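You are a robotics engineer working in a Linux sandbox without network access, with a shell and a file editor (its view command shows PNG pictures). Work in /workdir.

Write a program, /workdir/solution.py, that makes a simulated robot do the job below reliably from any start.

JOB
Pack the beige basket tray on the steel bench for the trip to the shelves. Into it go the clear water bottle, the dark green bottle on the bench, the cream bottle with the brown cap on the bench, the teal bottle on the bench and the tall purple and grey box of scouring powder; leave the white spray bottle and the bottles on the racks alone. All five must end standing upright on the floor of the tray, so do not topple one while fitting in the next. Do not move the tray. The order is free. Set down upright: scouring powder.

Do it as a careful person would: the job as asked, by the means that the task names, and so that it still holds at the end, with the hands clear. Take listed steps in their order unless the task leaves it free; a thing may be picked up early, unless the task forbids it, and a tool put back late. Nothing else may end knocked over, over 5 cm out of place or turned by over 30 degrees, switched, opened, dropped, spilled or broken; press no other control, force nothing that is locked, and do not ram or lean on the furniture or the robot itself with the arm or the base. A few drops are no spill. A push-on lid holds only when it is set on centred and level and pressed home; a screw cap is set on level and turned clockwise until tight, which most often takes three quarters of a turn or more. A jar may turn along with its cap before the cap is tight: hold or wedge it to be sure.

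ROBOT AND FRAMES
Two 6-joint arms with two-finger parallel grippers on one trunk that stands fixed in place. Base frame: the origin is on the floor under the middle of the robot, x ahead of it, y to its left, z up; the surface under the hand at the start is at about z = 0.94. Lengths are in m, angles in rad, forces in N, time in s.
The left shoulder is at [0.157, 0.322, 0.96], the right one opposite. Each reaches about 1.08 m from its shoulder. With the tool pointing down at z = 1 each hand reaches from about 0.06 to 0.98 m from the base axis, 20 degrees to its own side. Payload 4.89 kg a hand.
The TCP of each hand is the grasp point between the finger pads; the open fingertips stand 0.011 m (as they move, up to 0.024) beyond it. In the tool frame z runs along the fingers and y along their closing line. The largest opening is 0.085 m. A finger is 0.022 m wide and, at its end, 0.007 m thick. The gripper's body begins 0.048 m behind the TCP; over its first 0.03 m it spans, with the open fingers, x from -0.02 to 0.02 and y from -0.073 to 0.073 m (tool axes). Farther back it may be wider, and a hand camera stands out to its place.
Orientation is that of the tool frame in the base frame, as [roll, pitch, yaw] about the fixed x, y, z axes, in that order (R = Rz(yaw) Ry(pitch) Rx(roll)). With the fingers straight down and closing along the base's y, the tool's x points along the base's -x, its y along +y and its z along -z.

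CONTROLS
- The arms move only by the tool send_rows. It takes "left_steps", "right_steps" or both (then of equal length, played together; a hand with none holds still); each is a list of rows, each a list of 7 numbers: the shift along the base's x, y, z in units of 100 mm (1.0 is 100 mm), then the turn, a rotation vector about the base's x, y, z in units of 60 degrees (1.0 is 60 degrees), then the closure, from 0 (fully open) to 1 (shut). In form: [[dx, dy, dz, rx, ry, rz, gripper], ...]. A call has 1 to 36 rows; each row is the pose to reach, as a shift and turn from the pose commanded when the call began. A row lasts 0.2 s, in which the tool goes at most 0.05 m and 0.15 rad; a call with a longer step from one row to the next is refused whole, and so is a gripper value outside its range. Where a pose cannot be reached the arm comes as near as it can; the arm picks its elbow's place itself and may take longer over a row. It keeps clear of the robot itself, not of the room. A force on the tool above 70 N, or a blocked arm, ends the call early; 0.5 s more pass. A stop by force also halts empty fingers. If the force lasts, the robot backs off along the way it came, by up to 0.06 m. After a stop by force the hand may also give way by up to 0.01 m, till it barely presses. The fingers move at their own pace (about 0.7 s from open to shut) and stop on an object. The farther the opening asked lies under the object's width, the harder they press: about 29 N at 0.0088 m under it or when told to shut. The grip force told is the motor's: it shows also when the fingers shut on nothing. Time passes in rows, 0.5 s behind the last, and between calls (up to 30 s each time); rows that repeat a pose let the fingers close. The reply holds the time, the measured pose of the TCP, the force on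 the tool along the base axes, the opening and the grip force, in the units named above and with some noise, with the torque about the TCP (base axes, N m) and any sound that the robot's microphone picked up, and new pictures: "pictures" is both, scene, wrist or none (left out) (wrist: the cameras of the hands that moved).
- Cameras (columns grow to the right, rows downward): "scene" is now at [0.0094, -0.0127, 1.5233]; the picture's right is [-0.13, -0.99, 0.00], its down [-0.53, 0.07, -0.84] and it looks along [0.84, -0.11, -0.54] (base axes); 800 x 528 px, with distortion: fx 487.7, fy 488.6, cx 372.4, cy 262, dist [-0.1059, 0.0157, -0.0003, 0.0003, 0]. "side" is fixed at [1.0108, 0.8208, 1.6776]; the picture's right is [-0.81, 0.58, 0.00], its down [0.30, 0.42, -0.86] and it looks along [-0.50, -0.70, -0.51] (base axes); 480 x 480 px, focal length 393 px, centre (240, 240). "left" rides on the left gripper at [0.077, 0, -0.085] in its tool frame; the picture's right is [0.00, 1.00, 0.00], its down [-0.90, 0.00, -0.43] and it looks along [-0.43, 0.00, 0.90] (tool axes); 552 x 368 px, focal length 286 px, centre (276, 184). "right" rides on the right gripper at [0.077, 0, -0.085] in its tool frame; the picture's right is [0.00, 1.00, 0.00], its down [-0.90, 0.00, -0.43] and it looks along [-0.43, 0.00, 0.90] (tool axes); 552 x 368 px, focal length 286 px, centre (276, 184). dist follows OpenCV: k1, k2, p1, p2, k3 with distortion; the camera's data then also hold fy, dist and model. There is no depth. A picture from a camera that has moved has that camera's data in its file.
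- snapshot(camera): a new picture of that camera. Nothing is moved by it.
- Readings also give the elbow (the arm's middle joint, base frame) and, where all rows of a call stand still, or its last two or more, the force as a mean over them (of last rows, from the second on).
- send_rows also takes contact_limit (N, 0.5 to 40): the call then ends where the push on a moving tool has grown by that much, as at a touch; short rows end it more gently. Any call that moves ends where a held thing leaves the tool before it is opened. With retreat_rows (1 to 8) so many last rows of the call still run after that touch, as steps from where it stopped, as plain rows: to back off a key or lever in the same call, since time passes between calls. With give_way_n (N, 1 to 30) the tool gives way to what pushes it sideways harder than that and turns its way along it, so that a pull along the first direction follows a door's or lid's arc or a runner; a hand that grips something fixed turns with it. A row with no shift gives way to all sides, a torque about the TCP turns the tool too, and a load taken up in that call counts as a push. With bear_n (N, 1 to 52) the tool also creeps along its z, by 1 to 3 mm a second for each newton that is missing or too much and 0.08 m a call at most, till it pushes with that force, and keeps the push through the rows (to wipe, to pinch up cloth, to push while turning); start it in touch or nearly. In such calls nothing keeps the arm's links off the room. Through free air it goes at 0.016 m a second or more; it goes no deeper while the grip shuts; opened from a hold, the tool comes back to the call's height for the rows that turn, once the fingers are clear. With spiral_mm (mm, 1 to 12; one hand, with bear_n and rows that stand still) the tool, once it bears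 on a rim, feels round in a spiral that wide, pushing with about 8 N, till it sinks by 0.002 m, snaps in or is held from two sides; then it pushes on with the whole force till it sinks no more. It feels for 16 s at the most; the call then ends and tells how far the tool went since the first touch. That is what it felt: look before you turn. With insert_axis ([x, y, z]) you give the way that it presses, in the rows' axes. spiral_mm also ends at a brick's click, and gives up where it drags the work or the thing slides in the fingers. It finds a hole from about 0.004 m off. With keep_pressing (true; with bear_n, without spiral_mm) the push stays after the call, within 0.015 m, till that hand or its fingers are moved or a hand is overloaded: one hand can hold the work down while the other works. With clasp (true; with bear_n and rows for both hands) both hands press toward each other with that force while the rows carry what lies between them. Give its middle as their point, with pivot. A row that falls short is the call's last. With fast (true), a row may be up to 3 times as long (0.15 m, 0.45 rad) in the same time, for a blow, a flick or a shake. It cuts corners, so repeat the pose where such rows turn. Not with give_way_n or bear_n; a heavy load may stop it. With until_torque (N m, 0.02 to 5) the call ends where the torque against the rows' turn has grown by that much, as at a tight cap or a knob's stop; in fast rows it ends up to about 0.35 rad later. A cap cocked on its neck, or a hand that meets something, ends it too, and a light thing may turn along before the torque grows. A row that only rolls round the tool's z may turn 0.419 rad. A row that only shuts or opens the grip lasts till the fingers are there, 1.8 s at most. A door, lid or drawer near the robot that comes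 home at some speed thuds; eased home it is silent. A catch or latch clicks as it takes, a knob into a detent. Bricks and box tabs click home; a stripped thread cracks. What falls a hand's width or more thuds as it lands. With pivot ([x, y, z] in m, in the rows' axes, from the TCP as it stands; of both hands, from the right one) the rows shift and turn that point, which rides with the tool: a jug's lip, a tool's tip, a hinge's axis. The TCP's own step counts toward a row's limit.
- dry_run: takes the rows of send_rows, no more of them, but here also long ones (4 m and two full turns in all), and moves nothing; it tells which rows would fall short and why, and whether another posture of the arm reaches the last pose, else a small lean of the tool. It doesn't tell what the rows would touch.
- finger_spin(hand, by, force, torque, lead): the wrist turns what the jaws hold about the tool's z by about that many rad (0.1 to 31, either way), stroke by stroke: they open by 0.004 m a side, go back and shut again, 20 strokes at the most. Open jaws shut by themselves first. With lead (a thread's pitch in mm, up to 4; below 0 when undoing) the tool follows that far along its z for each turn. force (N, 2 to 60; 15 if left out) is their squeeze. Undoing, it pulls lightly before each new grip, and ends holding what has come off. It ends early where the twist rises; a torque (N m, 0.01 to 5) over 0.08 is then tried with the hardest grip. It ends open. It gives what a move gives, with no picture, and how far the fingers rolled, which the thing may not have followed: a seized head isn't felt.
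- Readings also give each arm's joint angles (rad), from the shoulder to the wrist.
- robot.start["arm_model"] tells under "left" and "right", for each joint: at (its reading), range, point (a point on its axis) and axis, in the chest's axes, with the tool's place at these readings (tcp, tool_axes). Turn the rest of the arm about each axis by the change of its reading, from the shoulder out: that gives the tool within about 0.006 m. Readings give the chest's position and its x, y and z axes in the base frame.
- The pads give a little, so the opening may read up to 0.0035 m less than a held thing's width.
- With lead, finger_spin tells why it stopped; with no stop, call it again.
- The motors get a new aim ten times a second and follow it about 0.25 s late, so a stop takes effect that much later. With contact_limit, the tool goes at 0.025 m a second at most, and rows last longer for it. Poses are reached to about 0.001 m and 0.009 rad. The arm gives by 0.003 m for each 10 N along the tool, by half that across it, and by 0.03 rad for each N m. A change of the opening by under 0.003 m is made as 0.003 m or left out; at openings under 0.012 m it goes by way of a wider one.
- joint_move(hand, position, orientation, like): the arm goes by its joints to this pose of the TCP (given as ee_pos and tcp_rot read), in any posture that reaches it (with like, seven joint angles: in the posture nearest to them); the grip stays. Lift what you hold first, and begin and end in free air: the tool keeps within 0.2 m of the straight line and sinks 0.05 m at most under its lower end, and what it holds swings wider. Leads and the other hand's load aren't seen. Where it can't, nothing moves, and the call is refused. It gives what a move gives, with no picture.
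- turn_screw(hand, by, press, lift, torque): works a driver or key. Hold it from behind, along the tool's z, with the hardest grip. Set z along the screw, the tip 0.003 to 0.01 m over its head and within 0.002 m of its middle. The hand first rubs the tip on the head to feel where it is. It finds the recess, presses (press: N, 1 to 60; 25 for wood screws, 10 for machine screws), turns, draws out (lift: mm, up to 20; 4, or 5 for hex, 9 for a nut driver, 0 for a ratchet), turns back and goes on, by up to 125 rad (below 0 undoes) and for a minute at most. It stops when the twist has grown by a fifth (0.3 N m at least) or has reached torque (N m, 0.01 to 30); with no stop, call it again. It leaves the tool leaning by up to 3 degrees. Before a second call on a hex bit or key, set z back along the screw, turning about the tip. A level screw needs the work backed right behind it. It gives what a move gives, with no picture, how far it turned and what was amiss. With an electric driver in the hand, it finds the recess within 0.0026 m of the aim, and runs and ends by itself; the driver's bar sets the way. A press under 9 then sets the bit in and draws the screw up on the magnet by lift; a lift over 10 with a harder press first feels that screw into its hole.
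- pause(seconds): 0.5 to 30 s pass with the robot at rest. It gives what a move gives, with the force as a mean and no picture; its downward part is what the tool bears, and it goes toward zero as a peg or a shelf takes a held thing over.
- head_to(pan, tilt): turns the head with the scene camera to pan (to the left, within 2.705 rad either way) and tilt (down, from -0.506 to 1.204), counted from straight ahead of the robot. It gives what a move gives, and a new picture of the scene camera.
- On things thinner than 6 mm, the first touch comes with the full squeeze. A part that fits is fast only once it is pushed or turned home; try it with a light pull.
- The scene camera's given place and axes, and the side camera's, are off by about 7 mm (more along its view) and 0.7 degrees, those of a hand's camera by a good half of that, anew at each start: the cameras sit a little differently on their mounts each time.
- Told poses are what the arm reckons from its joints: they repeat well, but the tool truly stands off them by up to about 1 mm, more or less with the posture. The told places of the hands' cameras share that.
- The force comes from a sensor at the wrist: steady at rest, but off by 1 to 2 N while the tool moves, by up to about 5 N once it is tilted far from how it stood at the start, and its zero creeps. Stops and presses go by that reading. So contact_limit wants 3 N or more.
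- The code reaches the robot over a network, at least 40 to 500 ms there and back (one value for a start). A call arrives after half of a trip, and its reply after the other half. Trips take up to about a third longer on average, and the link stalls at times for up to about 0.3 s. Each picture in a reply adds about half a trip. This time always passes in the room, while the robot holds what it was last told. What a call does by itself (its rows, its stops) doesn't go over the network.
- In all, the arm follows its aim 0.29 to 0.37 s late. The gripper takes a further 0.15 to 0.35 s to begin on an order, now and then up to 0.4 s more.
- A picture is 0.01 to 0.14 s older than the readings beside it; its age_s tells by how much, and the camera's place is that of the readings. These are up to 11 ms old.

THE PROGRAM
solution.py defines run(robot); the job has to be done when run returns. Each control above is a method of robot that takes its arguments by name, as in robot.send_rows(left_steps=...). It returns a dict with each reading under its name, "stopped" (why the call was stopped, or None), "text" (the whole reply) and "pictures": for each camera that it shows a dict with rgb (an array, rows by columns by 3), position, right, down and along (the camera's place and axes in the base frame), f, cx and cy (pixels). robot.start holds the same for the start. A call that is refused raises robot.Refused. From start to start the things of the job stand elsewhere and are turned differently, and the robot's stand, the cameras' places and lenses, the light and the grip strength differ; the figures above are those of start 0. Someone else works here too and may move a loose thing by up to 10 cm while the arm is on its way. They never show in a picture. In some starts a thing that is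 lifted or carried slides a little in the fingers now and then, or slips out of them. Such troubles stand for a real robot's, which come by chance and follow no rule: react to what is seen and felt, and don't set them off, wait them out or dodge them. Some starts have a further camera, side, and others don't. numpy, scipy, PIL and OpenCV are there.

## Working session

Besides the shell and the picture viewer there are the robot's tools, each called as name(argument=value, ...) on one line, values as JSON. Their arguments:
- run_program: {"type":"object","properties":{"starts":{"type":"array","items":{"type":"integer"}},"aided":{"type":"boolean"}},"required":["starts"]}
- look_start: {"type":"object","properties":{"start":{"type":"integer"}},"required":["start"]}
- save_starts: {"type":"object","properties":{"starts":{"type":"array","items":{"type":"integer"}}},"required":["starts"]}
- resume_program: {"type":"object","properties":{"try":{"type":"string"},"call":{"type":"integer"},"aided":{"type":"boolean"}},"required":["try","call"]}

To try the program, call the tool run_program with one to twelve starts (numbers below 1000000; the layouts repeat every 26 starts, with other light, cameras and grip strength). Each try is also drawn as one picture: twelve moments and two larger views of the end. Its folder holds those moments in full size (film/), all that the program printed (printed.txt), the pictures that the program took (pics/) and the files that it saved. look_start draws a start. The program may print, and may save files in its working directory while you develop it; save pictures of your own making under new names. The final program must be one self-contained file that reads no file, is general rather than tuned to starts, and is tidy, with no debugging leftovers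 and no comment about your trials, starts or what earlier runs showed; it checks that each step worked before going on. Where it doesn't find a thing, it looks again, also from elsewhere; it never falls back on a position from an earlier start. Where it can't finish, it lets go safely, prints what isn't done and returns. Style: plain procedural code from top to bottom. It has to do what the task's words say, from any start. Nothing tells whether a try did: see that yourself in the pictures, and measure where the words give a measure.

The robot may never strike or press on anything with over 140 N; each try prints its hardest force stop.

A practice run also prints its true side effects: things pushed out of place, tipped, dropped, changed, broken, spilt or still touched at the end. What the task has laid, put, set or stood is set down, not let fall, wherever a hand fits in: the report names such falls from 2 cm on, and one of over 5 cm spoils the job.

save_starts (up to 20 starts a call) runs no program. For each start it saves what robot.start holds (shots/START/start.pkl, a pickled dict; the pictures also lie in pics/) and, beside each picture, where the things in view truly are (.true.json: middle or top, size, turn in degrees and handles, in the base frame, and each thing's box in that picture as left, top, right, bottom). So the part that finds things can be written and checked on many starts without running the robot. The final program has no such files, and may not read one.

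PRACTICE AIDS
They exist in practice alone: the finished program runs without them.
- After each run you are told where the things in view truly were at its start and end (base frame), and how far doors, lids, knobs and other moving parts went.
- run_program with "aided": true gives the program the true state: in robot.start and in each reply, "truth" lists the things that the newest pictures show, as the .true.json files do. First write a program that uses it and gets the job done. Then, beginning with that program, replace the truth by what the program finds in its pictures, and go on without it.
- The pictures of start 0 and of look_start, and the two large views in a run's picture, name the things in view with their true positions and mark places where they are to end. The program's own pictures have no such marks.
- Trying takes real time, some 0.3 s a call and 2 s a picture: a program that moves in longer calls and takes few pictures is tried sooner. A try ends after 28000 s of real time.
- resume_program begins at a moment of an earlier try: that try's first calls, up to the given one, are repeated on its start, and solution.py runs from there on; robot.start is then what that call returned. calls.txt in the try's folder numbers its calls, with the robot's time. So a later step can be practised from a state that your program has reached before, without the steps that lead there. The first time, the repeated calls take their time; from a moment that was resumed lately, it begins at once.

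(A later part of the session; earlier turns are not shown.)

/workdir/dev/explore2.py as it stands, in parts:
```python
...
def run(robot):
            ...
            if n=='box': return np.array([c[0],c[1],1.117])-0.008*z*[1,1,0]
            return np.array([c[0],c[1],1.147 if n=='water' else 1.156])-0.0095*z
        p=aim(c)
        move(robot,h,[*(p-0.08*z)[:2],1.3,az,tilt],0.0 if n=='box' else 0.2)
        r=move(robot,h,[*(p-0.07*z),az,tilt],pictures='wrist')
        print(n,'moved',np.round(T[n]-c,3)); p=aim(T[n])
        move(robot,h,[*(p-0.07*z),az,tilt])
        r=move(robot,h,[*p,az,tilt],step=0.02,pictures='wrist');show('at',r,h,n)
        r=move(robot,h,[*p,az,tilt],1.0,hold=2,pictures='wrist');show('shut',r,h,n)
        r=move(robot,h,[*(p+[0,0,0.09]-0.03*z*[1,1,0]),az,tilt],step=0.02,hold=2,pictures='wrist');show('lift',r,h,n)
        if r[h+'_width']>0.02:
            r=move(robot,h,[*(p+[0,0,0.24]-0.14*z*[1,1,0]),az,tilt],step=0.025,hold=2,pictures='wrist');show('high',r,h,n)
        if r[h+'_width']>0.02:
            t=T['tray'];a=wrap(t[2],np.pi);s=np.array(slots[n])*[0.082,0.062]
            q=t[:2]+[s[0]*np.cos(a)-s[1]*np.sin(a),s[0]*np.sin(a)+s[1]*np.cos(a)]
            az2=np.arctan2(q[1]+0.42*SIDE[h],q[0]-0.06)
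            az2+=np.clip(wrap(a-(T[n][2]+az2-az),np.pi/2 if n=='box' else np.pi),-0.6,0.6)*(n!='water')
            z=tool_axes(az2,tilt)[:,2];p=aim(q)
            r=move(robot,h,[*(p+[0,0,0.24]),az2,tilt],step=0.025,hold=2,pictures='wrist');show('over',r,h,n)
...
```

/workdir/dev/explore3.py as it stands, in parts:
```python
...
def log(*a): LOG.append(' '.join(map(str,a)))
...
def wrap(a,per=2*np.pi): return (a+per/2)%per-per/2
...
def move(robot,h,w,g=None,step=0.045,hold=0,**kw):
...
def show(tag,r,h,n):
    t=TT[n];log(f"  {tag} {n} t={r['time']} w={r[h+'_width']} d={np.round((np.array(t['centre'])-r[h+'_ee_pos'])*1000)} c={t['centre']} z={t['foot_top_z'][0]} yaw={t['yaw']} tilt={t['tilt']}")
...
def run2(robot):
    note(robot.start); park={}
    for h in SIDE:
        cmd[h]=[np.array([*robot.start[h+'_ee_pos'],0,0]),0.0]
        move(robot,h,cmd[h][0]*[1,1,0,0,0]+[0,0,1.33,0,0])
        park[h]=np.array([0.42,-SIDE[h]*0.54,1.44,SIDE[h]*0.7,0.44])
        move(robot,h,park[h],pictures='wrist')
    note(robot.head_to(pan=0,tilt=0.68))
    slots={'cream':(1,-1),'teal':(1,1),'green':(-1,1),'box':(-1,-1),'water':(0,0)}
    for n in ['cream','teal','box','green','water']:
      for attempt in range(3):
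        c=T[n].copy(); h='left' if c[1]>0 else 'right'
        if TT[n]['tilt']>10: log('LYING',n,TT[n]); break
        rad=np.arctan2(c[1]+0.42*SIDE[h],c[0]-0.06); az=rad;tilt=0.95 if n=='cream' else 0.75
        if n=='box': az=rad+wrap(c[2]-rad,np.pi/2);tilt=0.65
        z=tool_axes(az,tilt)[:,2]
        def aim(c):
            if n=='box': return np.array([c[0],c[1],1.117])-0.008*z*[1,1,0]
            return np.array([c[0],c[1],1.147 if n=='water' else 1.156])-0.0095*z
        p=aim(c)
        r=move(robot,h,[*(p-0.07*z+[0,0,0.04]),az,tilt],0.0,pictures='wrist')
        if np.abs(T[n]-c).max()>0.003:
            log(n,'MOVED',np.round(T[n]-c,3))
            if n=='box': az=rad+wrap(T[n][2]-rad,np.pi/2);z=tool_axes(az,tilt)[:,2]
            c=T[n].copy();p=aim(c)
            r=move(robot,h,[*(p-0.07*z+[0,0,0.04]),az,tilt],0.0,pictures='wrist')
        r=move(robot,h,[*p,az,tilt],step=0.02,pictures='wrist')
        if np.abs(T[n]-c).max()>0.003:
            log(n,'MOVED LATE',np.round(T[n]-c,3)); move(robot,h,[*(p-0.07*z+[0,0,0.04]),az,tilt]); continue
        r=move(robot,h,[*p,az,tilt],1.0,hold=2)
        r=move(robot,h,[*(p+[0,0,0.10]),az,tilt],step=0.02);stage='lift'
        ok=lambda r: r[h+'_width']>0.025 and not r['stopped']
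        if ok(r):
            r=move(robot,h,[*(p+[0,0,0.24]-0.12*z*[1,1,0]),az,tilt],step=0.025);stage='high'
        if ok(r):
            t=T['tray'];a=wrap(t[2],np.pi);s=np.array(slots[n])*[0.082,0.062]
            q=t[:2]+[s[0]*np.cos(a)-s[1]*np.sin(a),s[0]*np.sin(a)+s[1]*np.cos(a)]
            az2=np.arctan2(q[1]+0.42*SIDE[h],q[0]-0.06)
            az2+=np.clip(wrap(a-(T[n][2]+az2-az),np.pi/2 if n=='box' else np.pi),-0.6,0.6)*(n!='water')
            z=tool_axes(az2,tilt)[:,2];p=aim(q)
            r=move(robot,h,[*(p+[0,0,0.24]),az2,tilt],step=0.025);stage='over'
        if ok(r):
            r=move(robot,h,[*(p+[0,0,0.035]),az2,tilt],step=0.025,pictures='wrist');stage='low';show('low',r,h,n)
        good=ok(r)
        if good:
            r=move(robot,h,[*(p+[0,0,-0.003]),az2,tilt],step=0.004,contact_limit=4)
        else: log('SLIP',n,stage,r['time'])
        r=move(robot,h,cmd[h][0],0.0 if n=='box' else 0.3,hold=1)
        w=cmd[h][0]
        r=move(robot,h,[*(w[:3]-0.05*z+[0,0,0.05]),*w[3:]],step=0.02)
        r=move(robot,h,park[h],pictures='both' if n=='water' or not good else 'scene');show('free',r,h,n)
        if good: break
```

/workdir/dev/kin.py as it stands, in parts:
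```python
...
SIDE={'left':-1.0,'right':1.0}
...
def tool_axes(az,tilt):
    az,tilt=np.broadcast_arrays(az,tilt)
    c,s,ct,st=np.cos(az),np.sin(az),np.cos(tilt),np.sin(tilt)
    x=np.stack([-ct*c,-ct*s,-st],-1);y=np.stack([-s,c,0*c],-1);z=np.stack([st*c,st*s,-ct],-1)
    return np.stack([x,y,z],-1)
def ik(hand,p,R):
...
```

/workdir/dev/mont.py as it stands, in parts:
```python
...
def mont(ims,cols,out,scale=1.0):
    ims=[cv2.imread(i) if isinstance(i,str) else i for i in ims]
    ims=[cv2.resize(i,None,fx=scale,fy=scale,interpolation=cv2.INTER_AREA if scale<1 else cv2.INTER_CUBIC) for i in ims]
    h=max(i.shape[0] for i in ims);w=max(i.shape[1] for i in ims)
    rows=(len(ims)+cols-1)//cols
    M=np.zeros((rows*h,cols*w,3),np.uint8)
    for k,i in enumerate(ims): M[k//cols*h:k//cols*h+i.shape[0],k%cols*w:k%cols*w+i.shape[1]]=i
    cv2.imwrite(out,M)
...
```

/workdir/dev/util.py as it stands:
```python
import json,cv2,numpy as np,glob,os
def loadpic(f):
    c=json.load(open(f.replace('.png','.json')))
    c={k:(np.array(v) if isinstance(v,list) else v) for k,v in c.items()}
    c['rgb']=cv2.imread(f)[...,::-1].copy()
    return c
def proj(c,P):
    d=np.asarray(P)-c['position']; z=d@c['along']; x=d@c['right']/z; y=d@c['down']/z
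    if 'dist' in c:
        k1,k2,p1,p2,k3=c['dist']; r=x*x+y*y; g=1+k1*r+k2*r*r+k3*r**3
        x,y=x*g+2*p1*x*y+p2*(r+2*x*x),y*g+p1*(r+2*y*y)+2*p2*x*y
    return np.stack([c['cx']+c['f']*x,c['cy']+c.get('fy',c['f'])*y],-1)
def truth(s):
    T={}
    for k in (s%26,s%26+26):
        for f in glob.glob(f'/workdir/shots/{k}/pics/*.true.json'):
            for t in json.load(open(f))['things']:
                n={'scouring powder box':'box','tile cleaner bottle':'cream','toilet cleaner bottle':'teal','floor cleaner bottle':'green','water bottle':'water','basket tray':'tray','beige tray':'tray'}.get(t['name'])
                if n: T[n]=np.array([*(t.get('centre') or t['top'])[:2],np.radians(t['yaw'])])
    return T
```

```bash
cd /workdir; cat > dev/dry.py <<'E'
import sys;sys.path.insert(0,'dev')
from kin import *; import re,collections
out=pickle.load(open('runs/006_start0/dry.pkl','rb'))
why=collections.Counter();pts=[]
for z,tilt,d,ps,r in out:
    t=r.get('right hand would fall short')
    rows=[int(x) for x in re.findall(r'\d+',t.split('(')[0])] if t else []
    w=re.search(r'row \d+: ([^;]*)',t).group(1) if t else r['text'][:40]
    why[w]+=1
    q,dd=ik('right',np.array(ps),np.broadcast_to(tool_axes(d,tilt),(len(ps),3,3)))
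    first=rows[0]-1 if rows else len(ps)
    for k in range(min(first+1,len(ps))): pts.append([z,tilt,d,ps[k][0]-0.06,*q[k],dd[k],k==first])
    if rows and z==1.12: print(z,tilt,d,'r=%.2f'%(ps[first][0]-0.06),np.round(q[first],2),round(dd[first],3),w[-22:],rows[-1])
print(why);np.save('dev/dry.npy',np.array(pts))
P=np.array(pts);bad=P[P[:,-1]==1]
print(np.round(bad[(bad[:,0]!=1.12)&(bad[:,6]<2.3)][:,:11],2))
E
python3 dev/dry.py
```

```text
1.12 0.4 -0.5 r=0.24 [-0.68 -1.05  2.27  1.62  1.5  -0.17] 0.344  meet the robot's body 23
1.12 0.4 0 r=0.28 [-0.81 -0.95  2.24  1.58  1.29 -0.76] 0.356  meet the robot's body 23
1.12 0.4 0.5 r=0.24 [-1.24 -1.02  2.15  1.06  1.18 -1.75] 0.39  meet the robot's body 23
1.12 0.8 -0.5 r=0.26 [-0.74 -1.31  2.49  1.97  1.4  -0.17] 0.262  meet the robot's body 23
1.12 0.8 0 r=0.36 [-0.8  -0.94  2.46  2.14  1.03 -0.62] 0.275  meet the robot's body 23
1.12 0.8 0.5 r=0.32 [-1.26 -0.95  2.26  1.12  0.79 -1.84] 0.349  meet the robot's body 23
1.12 1.15 -1.0 r=0.42 [ 0.16 -0.16  2.35  2.91  2.57  0.76] 0.317  meet the robot's body 23
1.12 1.15 -0.5 r=0.26 [-0.56 -1.41  2.72  2.46  1.52 -0.02] 0.173 pose from this posture 23
1.12 1.15 0 r=0.38 [-1.   -1.05  2.7   2.52  0.69 -0.57] 0.183  meet the robot's body 23
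1.12 1.15 0.5 r=0.26 [-2.58 -1.16  2.25 -0.05  1.52 -3.12] 0.352  meet the robot's body 23
1.12 1.5 -1.57 r=0.66 [0.16 0.66 1.08 0.59 2.97 2.72] 0.702  meet the robot's body 23
1.12 1.5 -1.0 r=0.50 [0.18 0.37 2.15 3.9  2.74 0.17] 0.39  meet the robot's body 23
1.12 1.5 -0.5 r=0.34 [-0.15 -0.24  2.84  4.09  1.92  0.03] 0.128  meet the robot's body 23
1.12 1.5 0 r=0.42 [-0.85 -0.22  2.83  4.07  0.73 -0.08] 0.133  meet the robot's body 23
1.12 1.5 0.5 r=0.42 [-1.1  -0.69  2.54  1.4   0.08 -2.02] 0.245 pose from this posture 23
1.12 1.5 1.0 r=0.22 [-1.8  -0.52  2.33  0.31  1.23 -3.12] 0.325 (1 is at the shoulder) 23
1.12 1.5 1.57 r=0.24 [-1.19 -0.14  2.09  0.45  1.19 -3.11] 0.412 (1 is at the shoulder) 23
Counter({'every row is in reach': 67, "the arm would meet the robot's body": 38, "the arm can't take that pose from this posture": 7, 'joint 6 at its end (1 is at the shoulder)': 6, 'joint 3 at its end (1 is at the shoulder)': 5, 'joint 4 at its end (1 is at the shoulder)': 2, 'joint 5 at its end (1 is at the shoulder)': 1})
[[ 1.    1.5  -1.57  0.66  0.16  0.76  1.24  0.85  2.97  2.72  0.67]
 [ 1.    1.5  -1.    0.64  0.13  0.81  1.77  3.99  2.7   0.15  0.52]
 [ 1.    1.5   1.57  0.24 -1.19  0.04  2.28  0.83  1.19 -3.11  0.34]
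 [ 1.3  -0.5  -1.    0.66 -0.32  0.81  0.    0.41  1.26  0.62  0.86]
 [ 1.3  -0.5  -0.5   0.66 -0.25  0.84  0.    0.35  1.45  0.22  0.89]
 [ 1.3  -0.5   0.    0.66 -0.17  0.85  0.    0.35  1.65 -0.15  0.9 ]
 [ 1.3  -0.5   0.5   0.66 -0.1   0.84  0.    0.42  1.85 -0.54  0.89]
 [ 1.3  -0.5   1.    0.66 -0.05  0.82  0.    0.56  2.   -0.99  0.85]
 [ 1.3   0.4   0.    0.22 -1.57 -0.93  1.59  0.66  1.17 -1.57  0.57]
 [ 1.3   0.8  -0.5   0.26 -0.74 -1.05  2.01  1.74  1.4  -0.17  0.44]
 [ 1.3   0.8   0.    0.32 -1.16 -0.97  1.91  1.34  0.85 -1.01  0.47]
 [ 1.3   0.8   0.5   0.24 -2.33 -0.86  1.55 -0.08  1.35 -2.92  0.58]
 [ 1.3   1.15 -1.    0.48  0.14 -0.19  1.88  2.44  2.55  0.73  0.48]
 [ 1.3   1.15 -0.5   0.26 -0.56 -1.16  2.26  2.25  1.52 -0.02  0.35]
 [ 1.3   1.15  0.    0.38 -1.   -0.97  2.23  2.13  0.69 -0.57  0.36]
 [ 1.3   1.15  0.5   0.26 -2.58 -0.89  1.73 -0.32  1.52 -3.12  0.53]
 [ 1.3   1.5  -1.57  0.66  0.16  0.71  0.53  0.09  2.97  2.72  0.79]
 [ 1.3   1.5   0.5   0.42 -1.1  -0.71  2.08  0.92  0.08 -2.02  0.41]
 [ 1.3   1.5   1.    0.22 -1.8  -0.52  1.87 -0.15  1.23 -3.12  0.49]
 [ 1.3   1.5   1.57  0.24 -1.19 -0.2   1.67 -0.03  1.19 -3.11  0.55]]
```

```bash
cd /workdir; python3 - <<'E'
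s=open('dev/explore3.py').read()
s=s.replace("h='left' if c[1]>0 else 'right'","h='left' if c[1]>0.05 else 'right'")
s=s.replace("""        if n=='box': az=rad+wrap(c[2]-rad,np.pi/2);tilt=0.65
""","""        if n=='box': az=rad+wrap(c[2]-rad,np.pi/2)
        deep=n!='box'
        if n in('cream','teal','green'):
            az=rad+wrap(c[2]-rad,np.pi)
            if ik(h,[c[0],c[1],1.22],tool_axes(az,0.9))[1]>0.8: az=rad;deep=False
        for tilt in (0,0.3,0.5,0.7,0.9):
            if ik(h,[c[0],c[1],1.23],tool_axes(az,tilt))[1]<0.79: break
        tilt=max(tilt,0.4);log(n,'deep',deep,tilt)
""")
s=s.replace("""            if n=='box': return np.array([c[0],c[1],1.117])-0.008*z*[1,1,0]
""","""            if n=='box': return np.array([c[0],c[1],1.14])-0.0375*np.array([1,1,0])*z/np.sin(tilt)+0.043*z-tool_axes(az,tilt)[:,0]*0+np.array([1,1,0])*0 if 0 else np.array([c[0],c[1],1.14-(0.043-0.0275*np.sin(tilt))/np.cos(tilt)])-0.01*np.array([1,1,0])*z/np.sin(tilt)
            if deep: return np.array([c[0],c[1],(1.156 if n=='water' else 1.165)-(0.043-0.016*np.sin(tilt))/np.cos(tilt)])
""")
s=s.replace("""        r=move(robot,h,[*p,az,tilt],1.0,hold=2)
        r=move(robot,h,[*(p+[0,0,0.10]),az,tilt],step=0.02);stage='lift'
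""","""        r=move(robot,h,[*p,az,tilt],1.0,hold=2,pictures='wrist');show('shut',r,h,n)
        r=move(robot,h,[*(p+[0,0,0.10]),az,tilt],step=0.02,pictures='wrist');stage='lift';show(stage,r,h,n)
""")
s=s.replace("step=0.025);stage='high'","step=0.025,pictures='wrist');stage='high';show(stage,r,h,n)")
s=s.replace("step=0.025);stage='over'","step=0.025,pictures='wrist');stage='over';show(stage,r,h,n)")
s=s.replace("0.0 if n=='box' else 0.3,hold=1","0.0 if n=='box' else 0.15,hold=1")
s=s.replace("[0.42,-SIDE[h]*0.54,1.44,SIDE[h]*0.7,0.44]","[0.40,-SIDE[h]*0.50,1.42,SIDE[h]*0.7,0.12]")
open('dev/explore5.py','w').write(s)
E
(sed '/^if __name__/,$d' dev/kin.py; cat dev/explore5.py) > solution.py
```

```text
(no output)
```

run_program(starts=[7,8,9,59], aided=true)

```text
start 7: the program ran to its end; ended at 147 s after 56 calls; force stops 0; side effects: spare floor cleaner tipped; picture: runs/007_start7/film.png
truly, at the start (base frame, m): scouring powder box middle [0.78, 0.183, 1.04], turned -21.0 degrees; beige tray top [0.569, -0.082, 0.943], turned 2.0 degrees; tile cleaner bottle middle [0.897, 0.034, 1.051], turned -116.0 degrees; toilet cleaner bottle middle [0.733, -0.392, 1.051], turned 156.0 degrees; floor cleaner bottle middle [0.595, -0.286, 1.051], turned 1.0 degrees; water bottle middle [0.47, 0.316, 1.046], turned -69.0 degrees; bottle cap middle [0.595, -0.286, 1.156], turned 1.0 degrees; bottle cap middle [0.733, -0.392, 1.156], turned 156.0 degrees; lid middle [0.47, 0.316, 1.15], turned -69.0 degrees; basket tray middle [0.569, -0.082, 0.978], turned 2.0 degrees
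truly, at the end (base frame, m): scouring powder box middle [0.487, -0.151, 1.043], turned -87.0 degrees; beige tray top [0.569, -0.082, 0.943], turned 2.0 degrees; tile cleaner bottle middle [0.654, -0.142, 1.054], turned -178.0 degrees; toilet cleaner bottle middle [0.645, -0.018, 1.054], turned -178.0 degrees; floor cleaner bottle middle [0.594, -0.271, 1.006], turned 2.0 degrees; water bottle middle [0.567, -0.083, 1.049], turned -98.0 degrees
truly, parts that move: price checker switch turns from 8 (shut) to -8 (open) degrees: 8 at the start, 8 to 8 on the way, 8 at the end; print key slides from 0 (shut) to 3 (open) mm: -0 at the start, -0 to -0 on the way, -0 at the end; printer switch turns from 8 (shut) to -8 (open) degrees: 8 at the start, 8 to 8 on the way, 8 at the end; top drawer unit drawer slides from 0 (shut) to 465 (open) mm: 0 at the start, 0 to 0 on the way, 0 at the end; kitchen scale tare button slides from 0 (shut) to 2 (open) mm: -0 at the start, -0 to -0 on the way, -0 at the end

start 8: the program ran to its end; ended at 157 s after 67 calls; force stops 0; side effects: none; picture: runs/007_start8/film.png
truly, at the start (base frame, m): scouring powder box middle [0.531, 0.333, 1.04], turned -9.0 degrees; beige tray top [0.525, -0.022, 0.943], turned 4.0 degrees; tile cleaner bottle middle [0.884, 0.012, 1.051], turned 137.0 degrees; toilet cleaner bottle middle [0.689, -0.464, 1.051], turned -7.0 degrees; floor cleaner bottle middle [0.444, -0.37, 1.051], turned -57.0 degrees; water bottle middle [0.546, 0.217, 1.046], turned -12.0 degrees; lid middle [0.546, 0.217, 1.15], turned -12.0 degrees; bottle cap middle [0.444, -0.37, 1.156], turned -57.0 degrees; basket tray middle [0.525, -0.022, 0.978], turned 4.0 degrees
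truly, at the end (base frame, m): scouring powder box middle [0.447, -0.089, 1.043], turned -86.0 degrees; beige tray top [0.525, -0.022, 0.943], turned 4.0 degrees; tile cleaner bottle middle [0.612, -0.077, 1.054], turned 176.0 degrees; toilet cleaner bottle middle [0.597, 0.046, 1.054], turned 6.0 degrees; floor cleaner bottle middle [0.438, 0.035, 1.054], turned 16.0 degrees; water bottle middle [0.522, -0.021, 1.049], turned -32.0 degrees
truly, parts that move: price checker switch turns from 8 (shut) to -8 (open) degrees: 8 at the start, 8 to 8 on the way, 8 at the end; print key slides from 0 (shut) to 3 (open) mm: -0 at the start, -0 to -0 on the way, -0 at the end; printer switch turns from 8 (shut) to -8 (open) degrees: 8 at the start, 8 to 8 on the way, 8 at the end; top drawer unit drawer slides from 0 (shut) to 465 (open) mm: 0 at the start, 0 to 0 on the way, 0 at the end

start 9: the program ran to its end; ended at 174 s after 77 calls; force stops 0; side effects: none; picture: runs/007_start9/film.png
truly, at the start (base frame, m): scouring powder box middle [0.727, 0.283, 1.04], turned -157.0 degrees; beige tray top [0.582, -0.18, 0.943], turned 112.0 degrees; tile cleaner bottle middle [0.868, -0.226, 1.051], turned -166.0 degrees; toilet cleaner bottle middle [0.568, -0.601, 1.051], turned 43.0 degrees; floor cleaner bottle middle [0.539, -0.492, 1.051], turned -155.0 degrees; water bottle middle [0.407, 0.19, 1.046], turned -175.0 degrees; bottle cap middle [0.539, -0.492, 1.156], turned -155.0 degrees; lid middle [0.407, 0.19, 1.15], turned -175.0 degrees; bottle cap middle [0.568, -0.601, 1.156], turned 43.0 degrees; basket tray middle [0.582, -0.18, 0.978], turned 112.0 degrees
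truly, at the end (base frame, m): scouring powder box middle [0.729, 0.283, 1.04], turned -157.0 degrees; beige tray top [0.582, -0.18, 0.943], turned 112.0 degrees; tile cleaner bottle middle [0.554, -0.278, 1.054], turned 162.0 degrees; toilet cleaner bottle middle [0.667, -0.231, 1.054], turned -17.0 degrees; floor cleaner bottle middle [0.609, -0.081, 1.054], turned -114.0 degrees; water bottle middle [0.58, -0.177, 1.049], turned 173.0 degrees; bottle cap middle [0.554, -0.278, 1.159], turned 162.0 degrees
truly, parts that move: print key slides from 0 (shut) to 3 (open) mm: -0 at the start, -0 to -0 on the way, -0 at the end; printer switch turns from 8 (shut) to -8 (open) degrees: 8 at the start, 8 to 8 on the way, 8 at the end; price checker switch turns from 8 (shut) to -8 (open) degrees: 8 at the start, 8 to 8 on the way, 8 at the end; printer lid turns from 0 (shut) to 100 (open) degrees: -0 at the start, -0 to -0 on the way, -0 at the end; top drawer unit drawer slides from 0 (shut) to 465 (open) mm: 0 at the start, 0 to 0 on the way, 0 at the end

start 59: the program ran to its end; ended at 244 s after 94 calls; force stops 0; side effects: none; picture: runs/007_start59/film.png
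truly, at the start (base frame, m): scouring powder box middle [0.78, 0.183, 1.04], turned -21.0 degrees; beige tray top [0.569, -0.082, 0.943], turned 2.0 degrees; tile cleaner bottle middle [0.897, 0.034, 1.051], turned -116.0 degrees; toilet cleaner bottle middle [0.733, -0.392, 1.051], turned 156.0 degrees; floor cleaner bottle middle [0.595, -0.286, 1.051], turned 1.0 degrees; water bottle middle [0.47, 0.316, 1.046], turned -69.0 degrees; lid middle [0.47, 0.316, 1.15], turned -69.0 degrees; bottle cap middle [0.595, -0.286, 1.156], turned 1.0 degrees; basket tray middle [0.569, -0.082, 0.978], turned 2.0 degrees; bottle cap middle [0.897, 0.034, 1.156], turned -116.0 degrees
truly, at the end (base frame, m): scouring powder box middle [0.779, 0.183, 1.04], turned -21.0 degrees; beige tray top [0.569, -0.082, 0.943], turned 2.0 degrees; tile cleaner bottle middle [0.662, -0.14, 1.054], turned -178.0 degrees; toilet cleaner bottle middle [0.644, -0.018, 1.054], turned -177.0 degrees; floor cleaner bottle middle [0.485, -0.022, 1.054], turned 9.0 degrees; water bottle middle [0.463, 0.31, 1.046], turned -61.0 degrees; lid middle [0.463, 0.31, 1.15], turned -61.0 degrees
truly, parts that move: price checker switch turns from 8 (shut) to -8 (open) degrees: 8 at the start, 8 to 8 on the way, 8 at the end; print key slides from 0 (shut) to 3 (open) mm: -0 at the start, -0 to -0 on the way, -0 at the end; printer switch turns from 8 (shut) to -8 (open) degrees: 8 at the start, 8 to 8 on the way, 8 at the end; top drawer unit drawer slides from 0 (shut) to 465 (open) mm: 0 at the start, 0 to 0 on the way, 0 at the end; kitchen scale tare button slides from 0 (shut) to 2 (open) mm: -0 at the start, -0 to -0 on the way, -0 at the end
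```

```bash
cd /workdir; for d in runs/007_start*; do echo "== $d"; grep -v -E "changed by as much" $d/log.txt | sed -E 's/ t=[0-9.]+//; s/c=\[[^]]*\]//; s/yaw=\S+//; s/d=\[ *\S+ +\S+ +(\S+)\]/d=\1/; s/^  (\w+) \w+ /\1 /; s/; the commanded pose is now the measured one//' | tr '\n' '|' | sed -E 's/\|(\w+ deep)/\n\1/g; s/w=0\.0//g; s/tilt=/t/g; s/  +/ /g'; echo; done
```

```text
== runs/007_start59
cream deep True 0.9|shut 495 d=-65. z=0.94 t0| stopped 6 stopped in row 6 (right hand): the held thing left the tool [-0.0001 -0.0001 -0.0161] |lift 272 d=-149. z=0.94 t0|SLIP cream lift 23.0|free 727 d=-369. z=0.94 t0
cream deep True 0.9|shut 495 d=-65. z=0.94 t0| stopped 6 stopped in row 5 (right hand): the held thing left the tool [ 0.0006 -0.0005 -0.0337] |lift 315 d=-131. z=0.94 t0|SLIP cream lift 43.6|free 725 d=-369. z=0.94 t0
cream deep True 0.9|shut 495 d=-65. z=0.94 t0|lift 475 d=-70. z=1.028 t6|high 475 d=-71. z=1.169 t6|over 473 d=-71. z=1.168 t5|low 473 d=-72. z=0.963 t5|free 727 d=-367. z=0.943 t0
teal deep True 0.4|shut 405 d=-75. z=0.94 t0|lift 405 d=-75. z=1.039 t0|high 405 d=-75. z=1.178 t1|over 405 d=-75. z=1.179 t1|low 4 d=-76. z=0.973 t2|free 727 d=-366. z=0.943 t0
box deep False 0.4|shut 853 d=-68. z=0.94 t0| stopped 6 stopped in row 3 (left hand): the held thing left the tool [ 0.0003 0.0008 -0.0608] |lift 747 d=-104. z=0.94 t0|SLIP box lift 124.0|free 853 d=-380. z=0.94 t0
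box deep False 0.4|shut 848 d=-68. z=0.94 t0| stopped 6 stopped in row 3 (left hand): the held thing left the tool [-0.0003 -0.0011 -0.0586] |lift 747 d=-105. z=0.941 t0|SLIP box lift 142.3|free 853 d=-380. z=0.94 t0
box deep False 0.4|shut 848 d=-68. z=0.94 t0| stopped 6 stopped in row 3 (left hand): the held thing left the tool [-0.0006 0.0011 -0.061 ] |lift 747 d=-104. z=0.94 t0|SLIP box lift 159.7|free 853 d=-379. z=0.94 t0
green deep True 0.4|shut 447 d=-74. z=0.94 t0|lift 447 d=-74. z=1.04 t0|high 447 d=-74. z=1.18 t0|over 447 d=-74. z=1.18 t0|low 447 d=-74. z=0.975 t0|free 725 d=-366. z=0.943 t0
water deep True 0.4|shut 465 d=-70. z=0.94 t0| stopped 6 stopped in row 4 (left hand): the held thing left the tool [ 0.0001 -0.0011 -0.0539] |lift 312 d=-114. z=0.941 t0|SLIP water lift 206.1|free 72 d=-375. z=0.94 t0
water deep True 0.4|shut 445 d=-72. z=0.94 t0| stopped 6 stopped in row 3 (left hand): the held thing left the tool [-0.0004 0.0002 -0.0534] |lift 307 d=-106. z=0.951 t0|SLIP water lift 221.8|free 72 d=-374. z=0.94 t0
water deep True 0.4|shut 452 d=-70. z=0.94 t0| stopped 6 stopped in row 4 (left hand): the held thing left the tool [ 0.0001 0.0004 -0.0503] |lift 307 d=-102. z=0.957 t1|SLIP water lift 237.4|free 727 d=-374. z=0.94 t0|
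== runs/007_start7
cream deep True 0.9|shut 496 d=-65. z=0.94 t0|lift 496 d=-66. z=1.039 t0|high 496 d=-65. z=1.179 t0|over 496 d=-66. z=1.179 t1|low 496 d=-66. z=0.973 t1|free 723 d=-367. z=0.943 t0
teal deep True 0.4|shut 403 d=-75. z=0.94 t0|lift 403 d=-75. z=1.039 t0|high 403 d=-75. z=1.179 t0|over 39 d=-77. z=1.176 t0|low 378 d=-83. z=0.965 t2|free 72 d=-366. z=0.943 t0
box deep False 0.4|shut 851 d=-68. z=0.94 t0|lift 752 d=-76. z=1.029 t0|high 752 d=-76. z=1.169 t0|over 752 d=-76. z=1.168 t0|low 752 d=-76. z=0.963 t1|free 851 d=-377. z=0.943 t0
green deep True 0.4|shut 448 d=-74. z=0.94 t0| stopped 6 stopped in row 5 (right hand): the held thing left the tool [-0.0006 0.0003 -0.0323] |lift 32 d=-124. z=0.958 t0|SLIP green lift 109.2|free 73 d=-414. z=0.938 t65|LYING green {'name': 'floor cleaner bottle', 'centre': [0.594, -0.271, 1.006], 'size': [0.087, 0.046, 0.222], 'yaw': 2.0, 'tilt': 65, 'foot_top_z': [0.938, 1.075]}
water deep True 0.4|shut 461 d=-70. z=0.94 t0|lift 454 d=-71. z=1.04 t0|high 451 d=-71. z=1.179 t0|over 39 d=-80. z=1.169 t1|low 387 d=-81. z=0.963 t2|free 723 d=-370. z=0.943 t0|
== runs/007_start8
cream deep False 0.7|shut 32 d=-113. z=0.94 t0|lift 32 d=-114. z=1.039 t0| stopped 7 None [ 0.0085 0.0047 -0.0208] |high 32 d=-114. z=1.158 t0|over 32 d=-113. z=1.179 t0|low 32 d=-113. z=0.974 t0|free 72 d=-367. z=0.943 t0
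teal deep True 0.4|shut 408 d=-74. z=0.94 t0|lift 408 d=-74. z=1.04 t1|high 408 d=-74. z=1.179 t1|over 368 d=-84. z=1.169 t0|low 368 d=-85. z=0.964 t2|free 728 d=-366. z=0.943 t0
box deep False 0.4|shut 852 d=-68. z=0.94 t0| stopped 6 stopped in row 3 (left hand): the held thing left the tool [ 0.0002 0.0005 -0.0639] |lift 748 d=-97. z=0.943 t1|SLIP box lift 71.9|free 852 d=-383. z=0.94 t0
box deep False 0.4|shut 832 d=-70. z=0.94 t0|lift 748 d=-77. z=1.03 t0|high 748 d=-77. z=1.17 t0|over 748 d=-77. z=1.171 t0|low 748 d=-84. z=0.956 t2|free 852 d=-377. z=0.943 t0
green deep True 0.4|shut 448 d=-74. z=0.94 t0|lift 448 d=-74. z=1.04 t0|high 448 d=-73. z=1.18 t0|over 448 d=-74. z=1.179 t0|low 448 d=-74. z=0.975 t0|free 724 d=-365. z=0.943 t0
water deep True 0.4|shut 452 d=-69. z=0.94 t0|lift 452 d=-70. z=1.04 t0|high 452 d=-70. z=1.18 t0|over 452 d=-70. z=1.179 t1|low 452 d=-70. z=0.975 t1|free 724 d=-371. z=0.943 t0|
== runs/007_start9
cream deep True 0.5|shut 464 d=-74. z=0.94 t0|lift 464 d=-73. z=1.039 t0|high 464 d=-73. z=1.179 t1|over 435 d=-79. z=1.174 t1|low 435 d=-79. z=0.969 t1|free 729 d=-366. z=0.943 t0
teal deep True 0.4|shut 4 d=-75. z=0.94 t0|lift 4 d=-75. z=1.039 t0|high 4 d=-75. z=1.179 t0|over 4 d=-74. z=1.178 t1|low 4 d=-75. z=0.973 t2|free 724 d=-366. z=0.943 t0
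box deep False 0.4|shut 845 d=-69. z=0.94 t0| stopped 6 stopped in row 3 (left hand): the held thing left the tool [-0.0003 0.001 -0.0691] |lift 748 d=-96. z=0.94 t0|SLIP box lift 71.0|free 853 d=-379. z=0.94 t0
box deep False 0.4|shut 848 d=-68. z=0.94 t0| stopped 6 stopped in row 3 (left hand): the held thing left the tool [-0.0006 -0.0005 -0.0625] |lift 753 d=-102. z=0.94 t0|SLIP box lift 86.3|free 853 d=-379. z=0.94 t0
box deep False 0.4|shut 848 d=-68. z=0.94 t0| stopped 6 stopped in row 3 (left hand): the held thing left the tool [ 0.001 -0.0009 -0.0602] |lift 748 d=-105. z=0.94 t0|SLIP box lift 100.7|free 853 d=-380. z=0.94 t0
green deep True 0.4|shut 448 d=-75. z=0.94 t0| stopped 6 stopped in row 5 (right hand): the held thing left the tool [-0.0001 0.0006 -0.028 ] |lift 324 d=-134. z=0.952 t0|SLIP green lift 114.3|free 724 d=-369. z=0.94 t0
green deep True 0.4|shut 448 d=-75. z=0.94 t0|lift 448 d=-75. z=1.039 t0|high 448 d=-74. z=1.179 t0|over 448 d=-75. z=1.18 t0|low 448 d=-74. z=0.976 t0|free 724 d=-365. z=0.943 t0
water deep True 0.4|shut 456 d=-69. z=0.94 t0|lift 456 d=-70. z=1.04 t0|high 456 d=-70. z=1.18 t0| stopped 18 None [-0.0091 0.0145 -0.0003] |over 421 d=-76. z=1.174 t0|low 416 d=-76. z=0.968 t2|free 729 d=-371. z=0.943 t0|
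```

```bash
cd /workdir; cat > dev/trayview.py <<'E'
import sys;sys.path.insert(0,'dev')
from util import *; from mont import mont
out=[]
def grid(im,u0,u1,v0,v1,s):
    for a in range(u0,u1,10): im[:,int((a-u0)*s)]=im[:,int((a-u0)*s)]*0.6+np.array([0,0,100 if a%50 else 0])
    for a in range(v0,v1,10):
        im[int((a-v0)*s)]=im[int((a-v0)*s)]*0.6+np.array([0,0,100 if a%50 else 0])
    return im
c=loadpic('shots/3/pics/000_scene.png');t=truth(3)['tray'];print(t)
ex=np.array([np.cos(t[2]),np.sin(t[2]),0]);ey=np.array([-np.sin(t[2]),np.cos(t[2]),0]);o=np.array([t[0],t[1],0.94])
for z in (0.003,0.06):
    u,v=np.meshgrid(np.arange(-.2,.2,1/2000),np.arange(-.2,.2,1/2000))
    m=proj(c,o+u[...,None]*ex-v[...,None]*ey+[0,0,z]).astype('f4')-0.5
    out.append(grid(cv2.remap(c['rgb'][...,::-1],m[...,0],m[...,1],cv2.INTER_CUBIC),-200,200,-200,200,2))
a=cv2.imread('runs/003_start1/pics/035_right.png')[::-1,::-1];b=cv2.imread('runs/003_start1/pics/008_left.png')[::-1,::-1]
out+=[cv2.resize(a[130:260,0:260],None,fx=3,fy=3,interpolation=cv2.INTER_CUBIC),cv2.resize(b[130:260,292:552],None,fx=3,fy=3,interpolation=cv2.INTER_CUBIC)]
mont(out,2,'dev/m.png')
im=cv2.imread('dev/m.png');cv2.imwrite('dev/m.png',im[:1200])
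E
python3 dev/trayview.py
```

```text
[ 0.65       -0.05       -1.57079633]
```

View /workdir/dev/m.png

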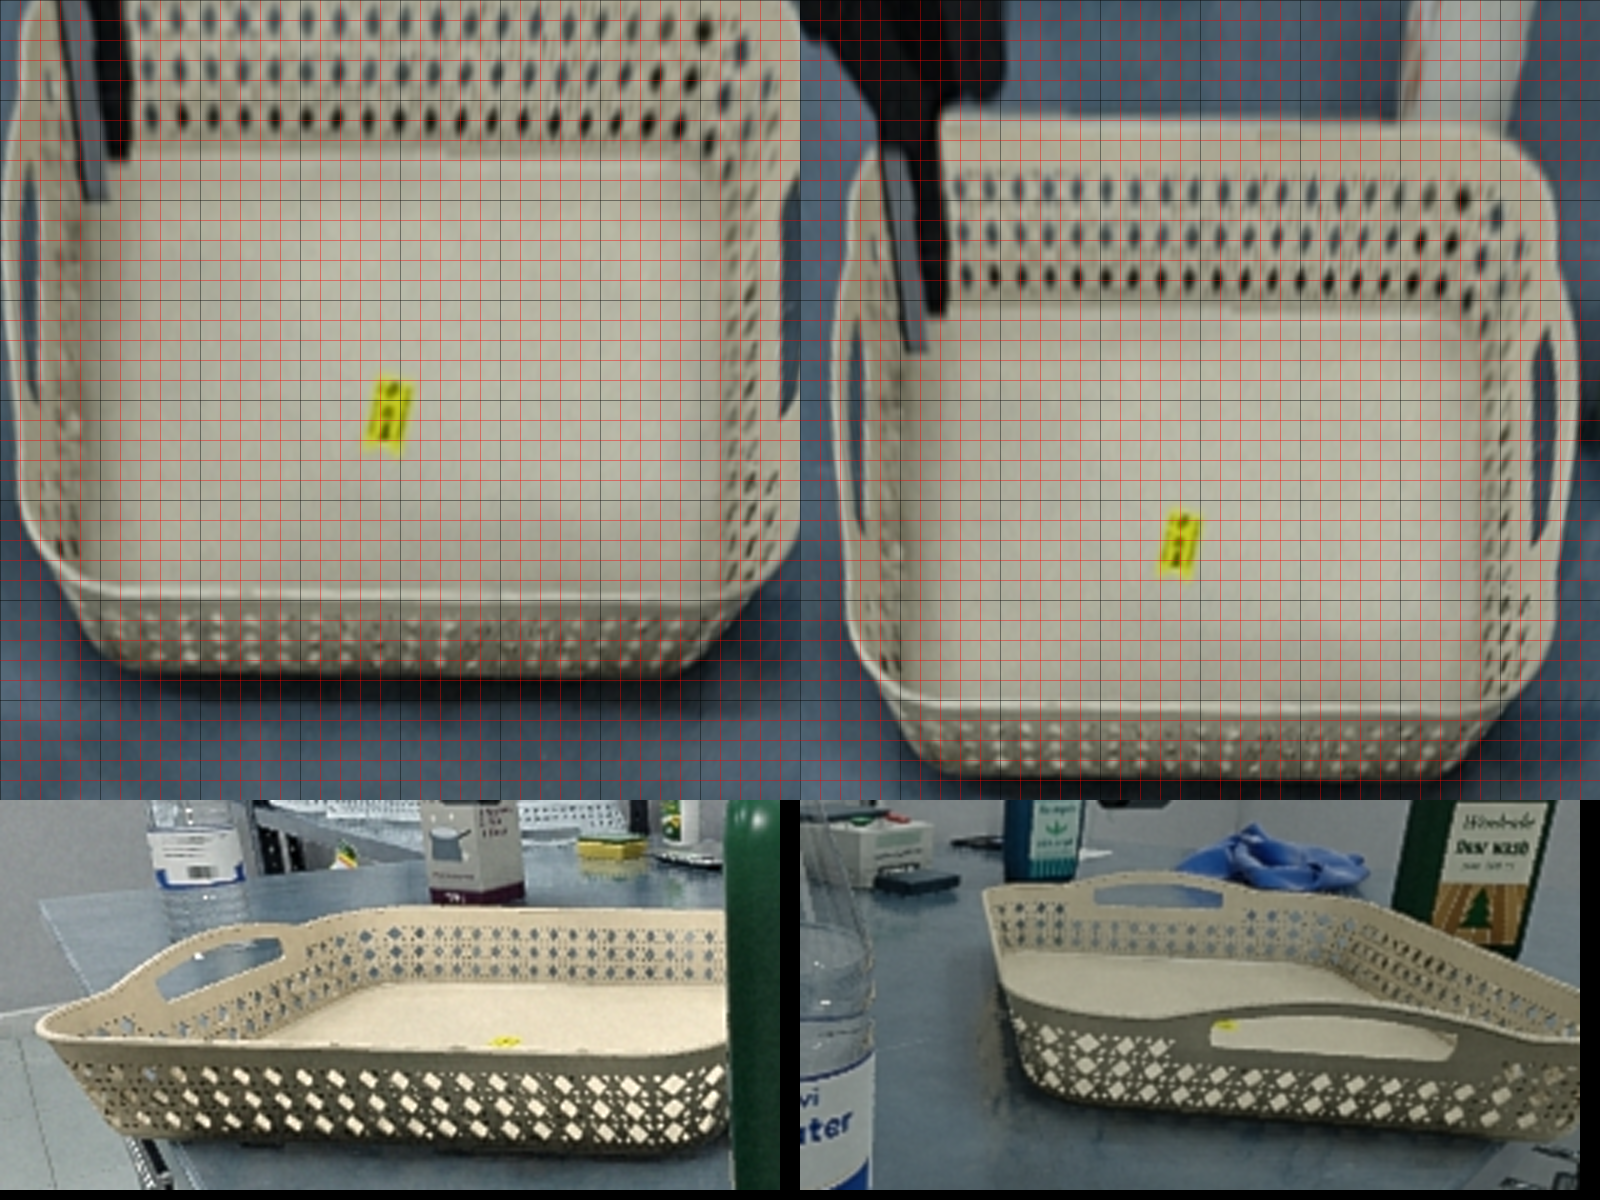

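```bash
cd /workdir; cat > dev/data.py <<'E'
import pickle,glob,json,os,numpy as np,cv2
from util import loadpic,truth
NAMES={'scouring powder box':'box','tile cleaner bottle':'cream','toilet cleaner bottle':'teal','floor cleaner bottle':'green','water bottle':'water','beige tray':'tray'}
def old_run(d):
    """yields (reply with pictures, {name:(x,y,zfoot,yaw,tilt)})"""
    files={}
    for f in glob.glob(d+'/pics/*.json'):
        if 'true' in f: continue
        c=json.load(open(f));files[(f.split('_')[-1][:-5],round(c['age_s'],3),*np.round(c['position'],4))]=f.replace('.json','.png')
    for r in pickle.load(open(d+'/data.pkl','rb')):
        for cam,p in r['pictures'].items():
            f=files[(cam,round(p['age_s'],3),*np.round(p['position'],4))]
            p['file']=f
        T={n:(*(t.get('centre') or t['top'])[:2],t.get('foot_top_z',[0.94])[0],np.radians(t['yaw']),t.get('tilt',0)) for n,t in r['known'].items()}
        yield r,T
def rgb(p):
    if 'rgb' not in p: p=dict(p,rgb=cv2.imread(p['file'])[...,::-1].copy())
    return p
E
cat > dev/shape.py <<'E'
import numpy as np
CAP=[(206,16,16),(225,16,16)]
SHAPES={
 'box':(60,[(0,37.5,37.5),(200,37.5,37.5)]),
 'cream':(2.8,[(0,47,23),(8,53,25.5),(32,55.5,27),(97,41.5,25),(155,50,26.5),(176,42,24),(195,18,16),(200,14,13),(206,12.5,12.5)]+CAP),
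 'teal':(2.8,[(0,39,20.5),(6,42,22),(50,47,24.5),(90,49.5,25.5),(130,48.5,25),(153,43.5,23),(168,34,20.5),(183,23.5,17),(198,14.5,13.5),(206,12.5,12.5)]+CAP),
 'green':(4.5,[(0,41,21),(6,43.5,23),(168,43.5,23),(185,39,22),(194,22,16),(199,14,13.5),(206,13,13)]+CAP),
 'water':(2,[(0,26,26),(10,32,32),(133,32,32),(183,15.5,15.5),(186,13,13),(197,13,13),(197,15.5,15.5),(216,15.5,15.5)]),
 'tray':(9,[(0,160,129),(60,177,147)])}
def material(n,p):
    x,y,z=np.abs(p.T)
    lab=(x<32.5)&(z>18)&(z<134)
    if n=='box': return np.where((z>166)|(z<16),'purple','card')
    if n=='water': return np.where(z>=197,'yellow',np.where((z>62)&(z<112),'wlabel','clear'))
    if n=='tray': return np.where(z>1,'wall','beige')
    return np.where(z>=206,{'cream':'brown','teal':'yellow','green':'white'}[n],np.where(lab,n+'label',n))
def surface(n,count):
    e,prof=SHAPES[n];prof=np.array(prof,float)
    prof=np.vstack([[0,.01,.01],prof]+([] if n=='tray' else [[prof[-1,0],.01,.01]]))
    s=np.r_[0,np.cumsum(np.linalg.norm(np.diff(prof[:,:2],axis=0),axis=1))]
    t=np.linspace(0,s[-1],260)
    z,a,b=[np.interp(t,s,c)[:,None] for c in prof.T]
    w=np.linspace(0,2*np.pi,241);c,sn=np.cos(w),np.sin(w)
    ee=np.where((z>196)&(n!='box'),2,e)
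    r=(np.abs(c)**ee+np.abs(sn)**ee)**(-1/ee)
    G=np.stack([a*r*c,b*r*sn,z+0*r],-1)
    P=((G[1:,1:]+G[:-1,:-1])/2).reshape(-1,3)
    N=np.cross(G[:-1,1:]-G[1:,:-1],G[1:,1:]-G[:-1,:-1]).reshape(-1,3)/2
    A=np.linalg.norm(N,axis=1)
    k=np.searchsorted(np.cumsum(A)/A.sum(),(np.arange(count)+.5)/count)
    N=N[k]/A[k,None]
    if n=='tray': N=np.where(P[k,2:]<1,-N,N)
    return P[k]/1000,N,material(n,P[k])
E
cat > dev/colours.py <<'E'
import sys;sys.path.insert(0,'dev')
from data import *; from util import proj; from shape import *
from scipy.spatial.transform import Rotation as Rot
M={n:surface(n,6000) for n in SHAPES}
rng=np.random.default_rng(0)
S=[]
for d in sorted(glob.glob('runs/00[57]_start*')):
    for r,T in old_run(d):
        for cam,p in r['pictures'].items():
            if cam=='side' or r['time']==0: continue
            p=rgb(p);im=p['rgb'];H,W=im.shape[:2]
            depth=np.full((H,W),9.0,'f4');lab=np.full((H,W),'',dtype='U12');items=[]
            for n,t in T.items():
                if t[4]>3: continue
                P,N,m=M[n];R=Rot.from_euler('z',t[3]).as_matrix();P=P@R.T+t[:3];N=N@R.T
                v=p['position']-P;dist=np.linalg.norm(v,axis=1);z=-v@p['along']
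                uv=proj(p,P)
                ok=(z>0.04)&(z/dist>0.6)&(uv[:,0]>2)&(uv[:,0]<W-2)&(uv[:,1]>2)&(uv[:,1]<H-2)
                if ok.sum()<20: continue
                hull=cv2.convexHull(uv[ok].astype('i4'));mask=np.zeros((H,W),'u1');cv2.fillConvexPoly(mask,hull,1)
                items.append((9 if n=='tray' else np.median(dist),n,mask,uv,ok&((N*v).sum(1)/dist>0.55),m))
            occ=np.zeros((H,W),'u1')
            if cam!='scene': occ[230:,:195]=1;occ[230:,360:]=1
            if cam!='scene' and r[cam+'_width']<0.08: continue
            for _,n,mask,uv,ok,m in sorted(items,key=lambda i:i[0]):
                u,v=uv[ok].astype(int).T;good=occ[v,u]==0
                for mat in set(m):
                    k=good&(m[ok]==mat)
                    if k.sum()>25:
                        j=rng.choice(k.sum(),40)
                        S.append((d,p['file'],cam,mat,im[v[k][j],u[k][j]]))
                occ|=cv2.dilate(mask,np.ones((13,13),'u1'))
            B=np.c_[rng.uniform(.42,.95,400),rng.uniform(-.5,.6,400),np.full(400,.94)]
            v=B-p['position'];uv=proj(p,B);ok=(v@p['along']/np.linalg.norm(v,axis=1)>0.6)&(uv[:,0]>2)&(uv[:,0]<W-2)&(uv[:,1]>2)&(uv[:,1]<H-2)
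            u,v=uv[ok].astype(int).T;k=occ[v,u]==0
            if k.sum()>10:
                j=rng.choice(k.sum(),40);S.append((d,p['file'],cam,'bench',im[v[k][j],u[k][j]]))
pickle.dump(S,open('dev/colours.pkl','wb'))
import matplotlib
E
python3 dev/colours.py 2>&1 | tail -1; cat > dev/colours2.py <<'E'
import pickle,numpy as np,cv2
S=pickle.load(open('dev/colours.pkl','rb'))
mats=sorted({s[3] for s in S})
im=np.full((1000,1600,3),255,'u1')
def feat(c):
    l=np.log(c+10.0);return l[...,0]-l[...,1],l[...,2]-l[...,1],l.mean(-1)
for m in mats:
    med=np.array([np.median(s[4],0) for s in S if s[3]==m]);f=np.array(feat(med))
    print(f'{m:11s}{len(med):4d}',np.median(med,0),*[np.round(np.percentile(x,[2,15,50,85,98]),2) for x in f])
    if 'label' in m or m in('clear','wall'): continue
    col=np.median(med,0)[::-1]*1.1
    for a,b,l in f.T:
        cv2.circle(im,(int(600+a*400),int(400-b*330)),2,col.tolist(),-1)
        cv2.circle(im,(int(1300+(a-b)*300),int(1900-l*330)),2,col.tolist(),-1)
cv2.imwrite('dev/m.png',im)
E
python3 dev/colours2.py
```

```text
ModuleNotFoundError: No module named 'matplotlib'
beige       238 [147.25 144.   127.25] [-0.13 -0.02  0.02  0.05  0.07] [-0.19 -0.15 -0.11 -0.08  0.05] [3.86 4.46 5.   5.22 5.35]
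bench       325 [ 78.   96.5 110. ] [-0.32 -0.23 -0.2  -0.16 -0.12] [0.06 0.09 0.13 0.16 0.19] [4.32 4.46 4.65 4.81 4.88]
brown       189 [78. 51. 39.] [-0.09  0.05  0.35  0.42  0.48] [-0.32 -0.26 -0.19 -0.02  0.1 ] [3.4  3.78 4.15 4.68 5.07]
card        224 [120.   125.75 127.5 ] [-0.16 -0.07 -0.04 -0.02  0.01] [-0.07 -0.04  0.    0.02  0.08] [4.39 4.74 4.9  5.01 5.13]
clear       194 [101.   115.25 124.5 ] [-0.25 -0.16 -0.12 -0.08 -0.04] [-0.04  0.04  0.07  0.11  0.15] [4.52 4.67 4.82 4.9  5.03]
cream       242 [154.   159.75 152.75] [-0.22 -0.05 -0.02  0.02  0.04] [-0.11 -0.07 -0.04 -0.01  0.12] [4.64 4.88 5.11 5.23 5.36]
creamlabel  120 [139.25 142.   132.75] [-0.25 -0.06  0.    0.06  0.18] [-0.22 -0.12 -0.06  0.02  0.15] [4.42 4.7  5.01 5.13 5.23]
green       205 [17.  44.5 30.5] [-0.91 -0.84 -0.69 -0.54  0.01] [-0.4  -0.34 -0.27 -0.18 -0.07] [3.19 3.41 3.66 3.91 4.35]
greenlabel   71 [127.  133.  127.5] [-0.69 -0.1  -0.05  0.12  0.2 ] [-0.44 -0.34 -0.01  0.07  0.11] [3.73 4.68 4.93 5.08 5.25]
purple      229 [65.  39.5 63. ] [-0.07  0.15  0.44  0.59  0.71] [-0.05  0.2   0.39  0.53  0.58] [3.33 3.68 4.14 4.56 4.84]
teal        245 [18.  54.  77.5] [-1.11 -1.   -0.81 -0.59  0.01] [-0.11  0.21  0.32  0.37  0.43] [3.4  3.69 3.98 4.22 4.62]
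teallabel   112 [112.5  123.25 126.5 ] [-1.06 -0.48 -0.09 -0.04  0.01] [-0.08 -0.03  0.03  0.07  0.34] [3.76 4.25 4.86 5.12 5.24]
wall         16 [104.75 104.25  87.75] [-0.02 -0.01  0.    0.03  0.06] [-0.17 -0.15 -0.14 -0.12 -0.09] [4.07 4.2  4.69 4.87 4.91]
white       177 [142.5 148.5 141. ] [-0.42 -0.17 -0.05 -0.01  0.01] [-0.13 -0.07 -0.04 -0.    0.1 ] [4.23 4.57 5.03 5.26 5.44]
wlabel      154 [128.25 140.25 150.  ] [-0.25 -0.16 -0.08 -0.03 -0.02] [-0.01  0.02  0.06  0.19  0.29] [4.65 4.79 5.01 5.11 5.27]
yellow      363 [152. 145.  45.] [-0.31 -0.02  0.05  0.13  0.16] [-1.4  -1.27 -1.07 -0.67 -0.05] [4.11 4.43 4.71 4.87 5.07]
```

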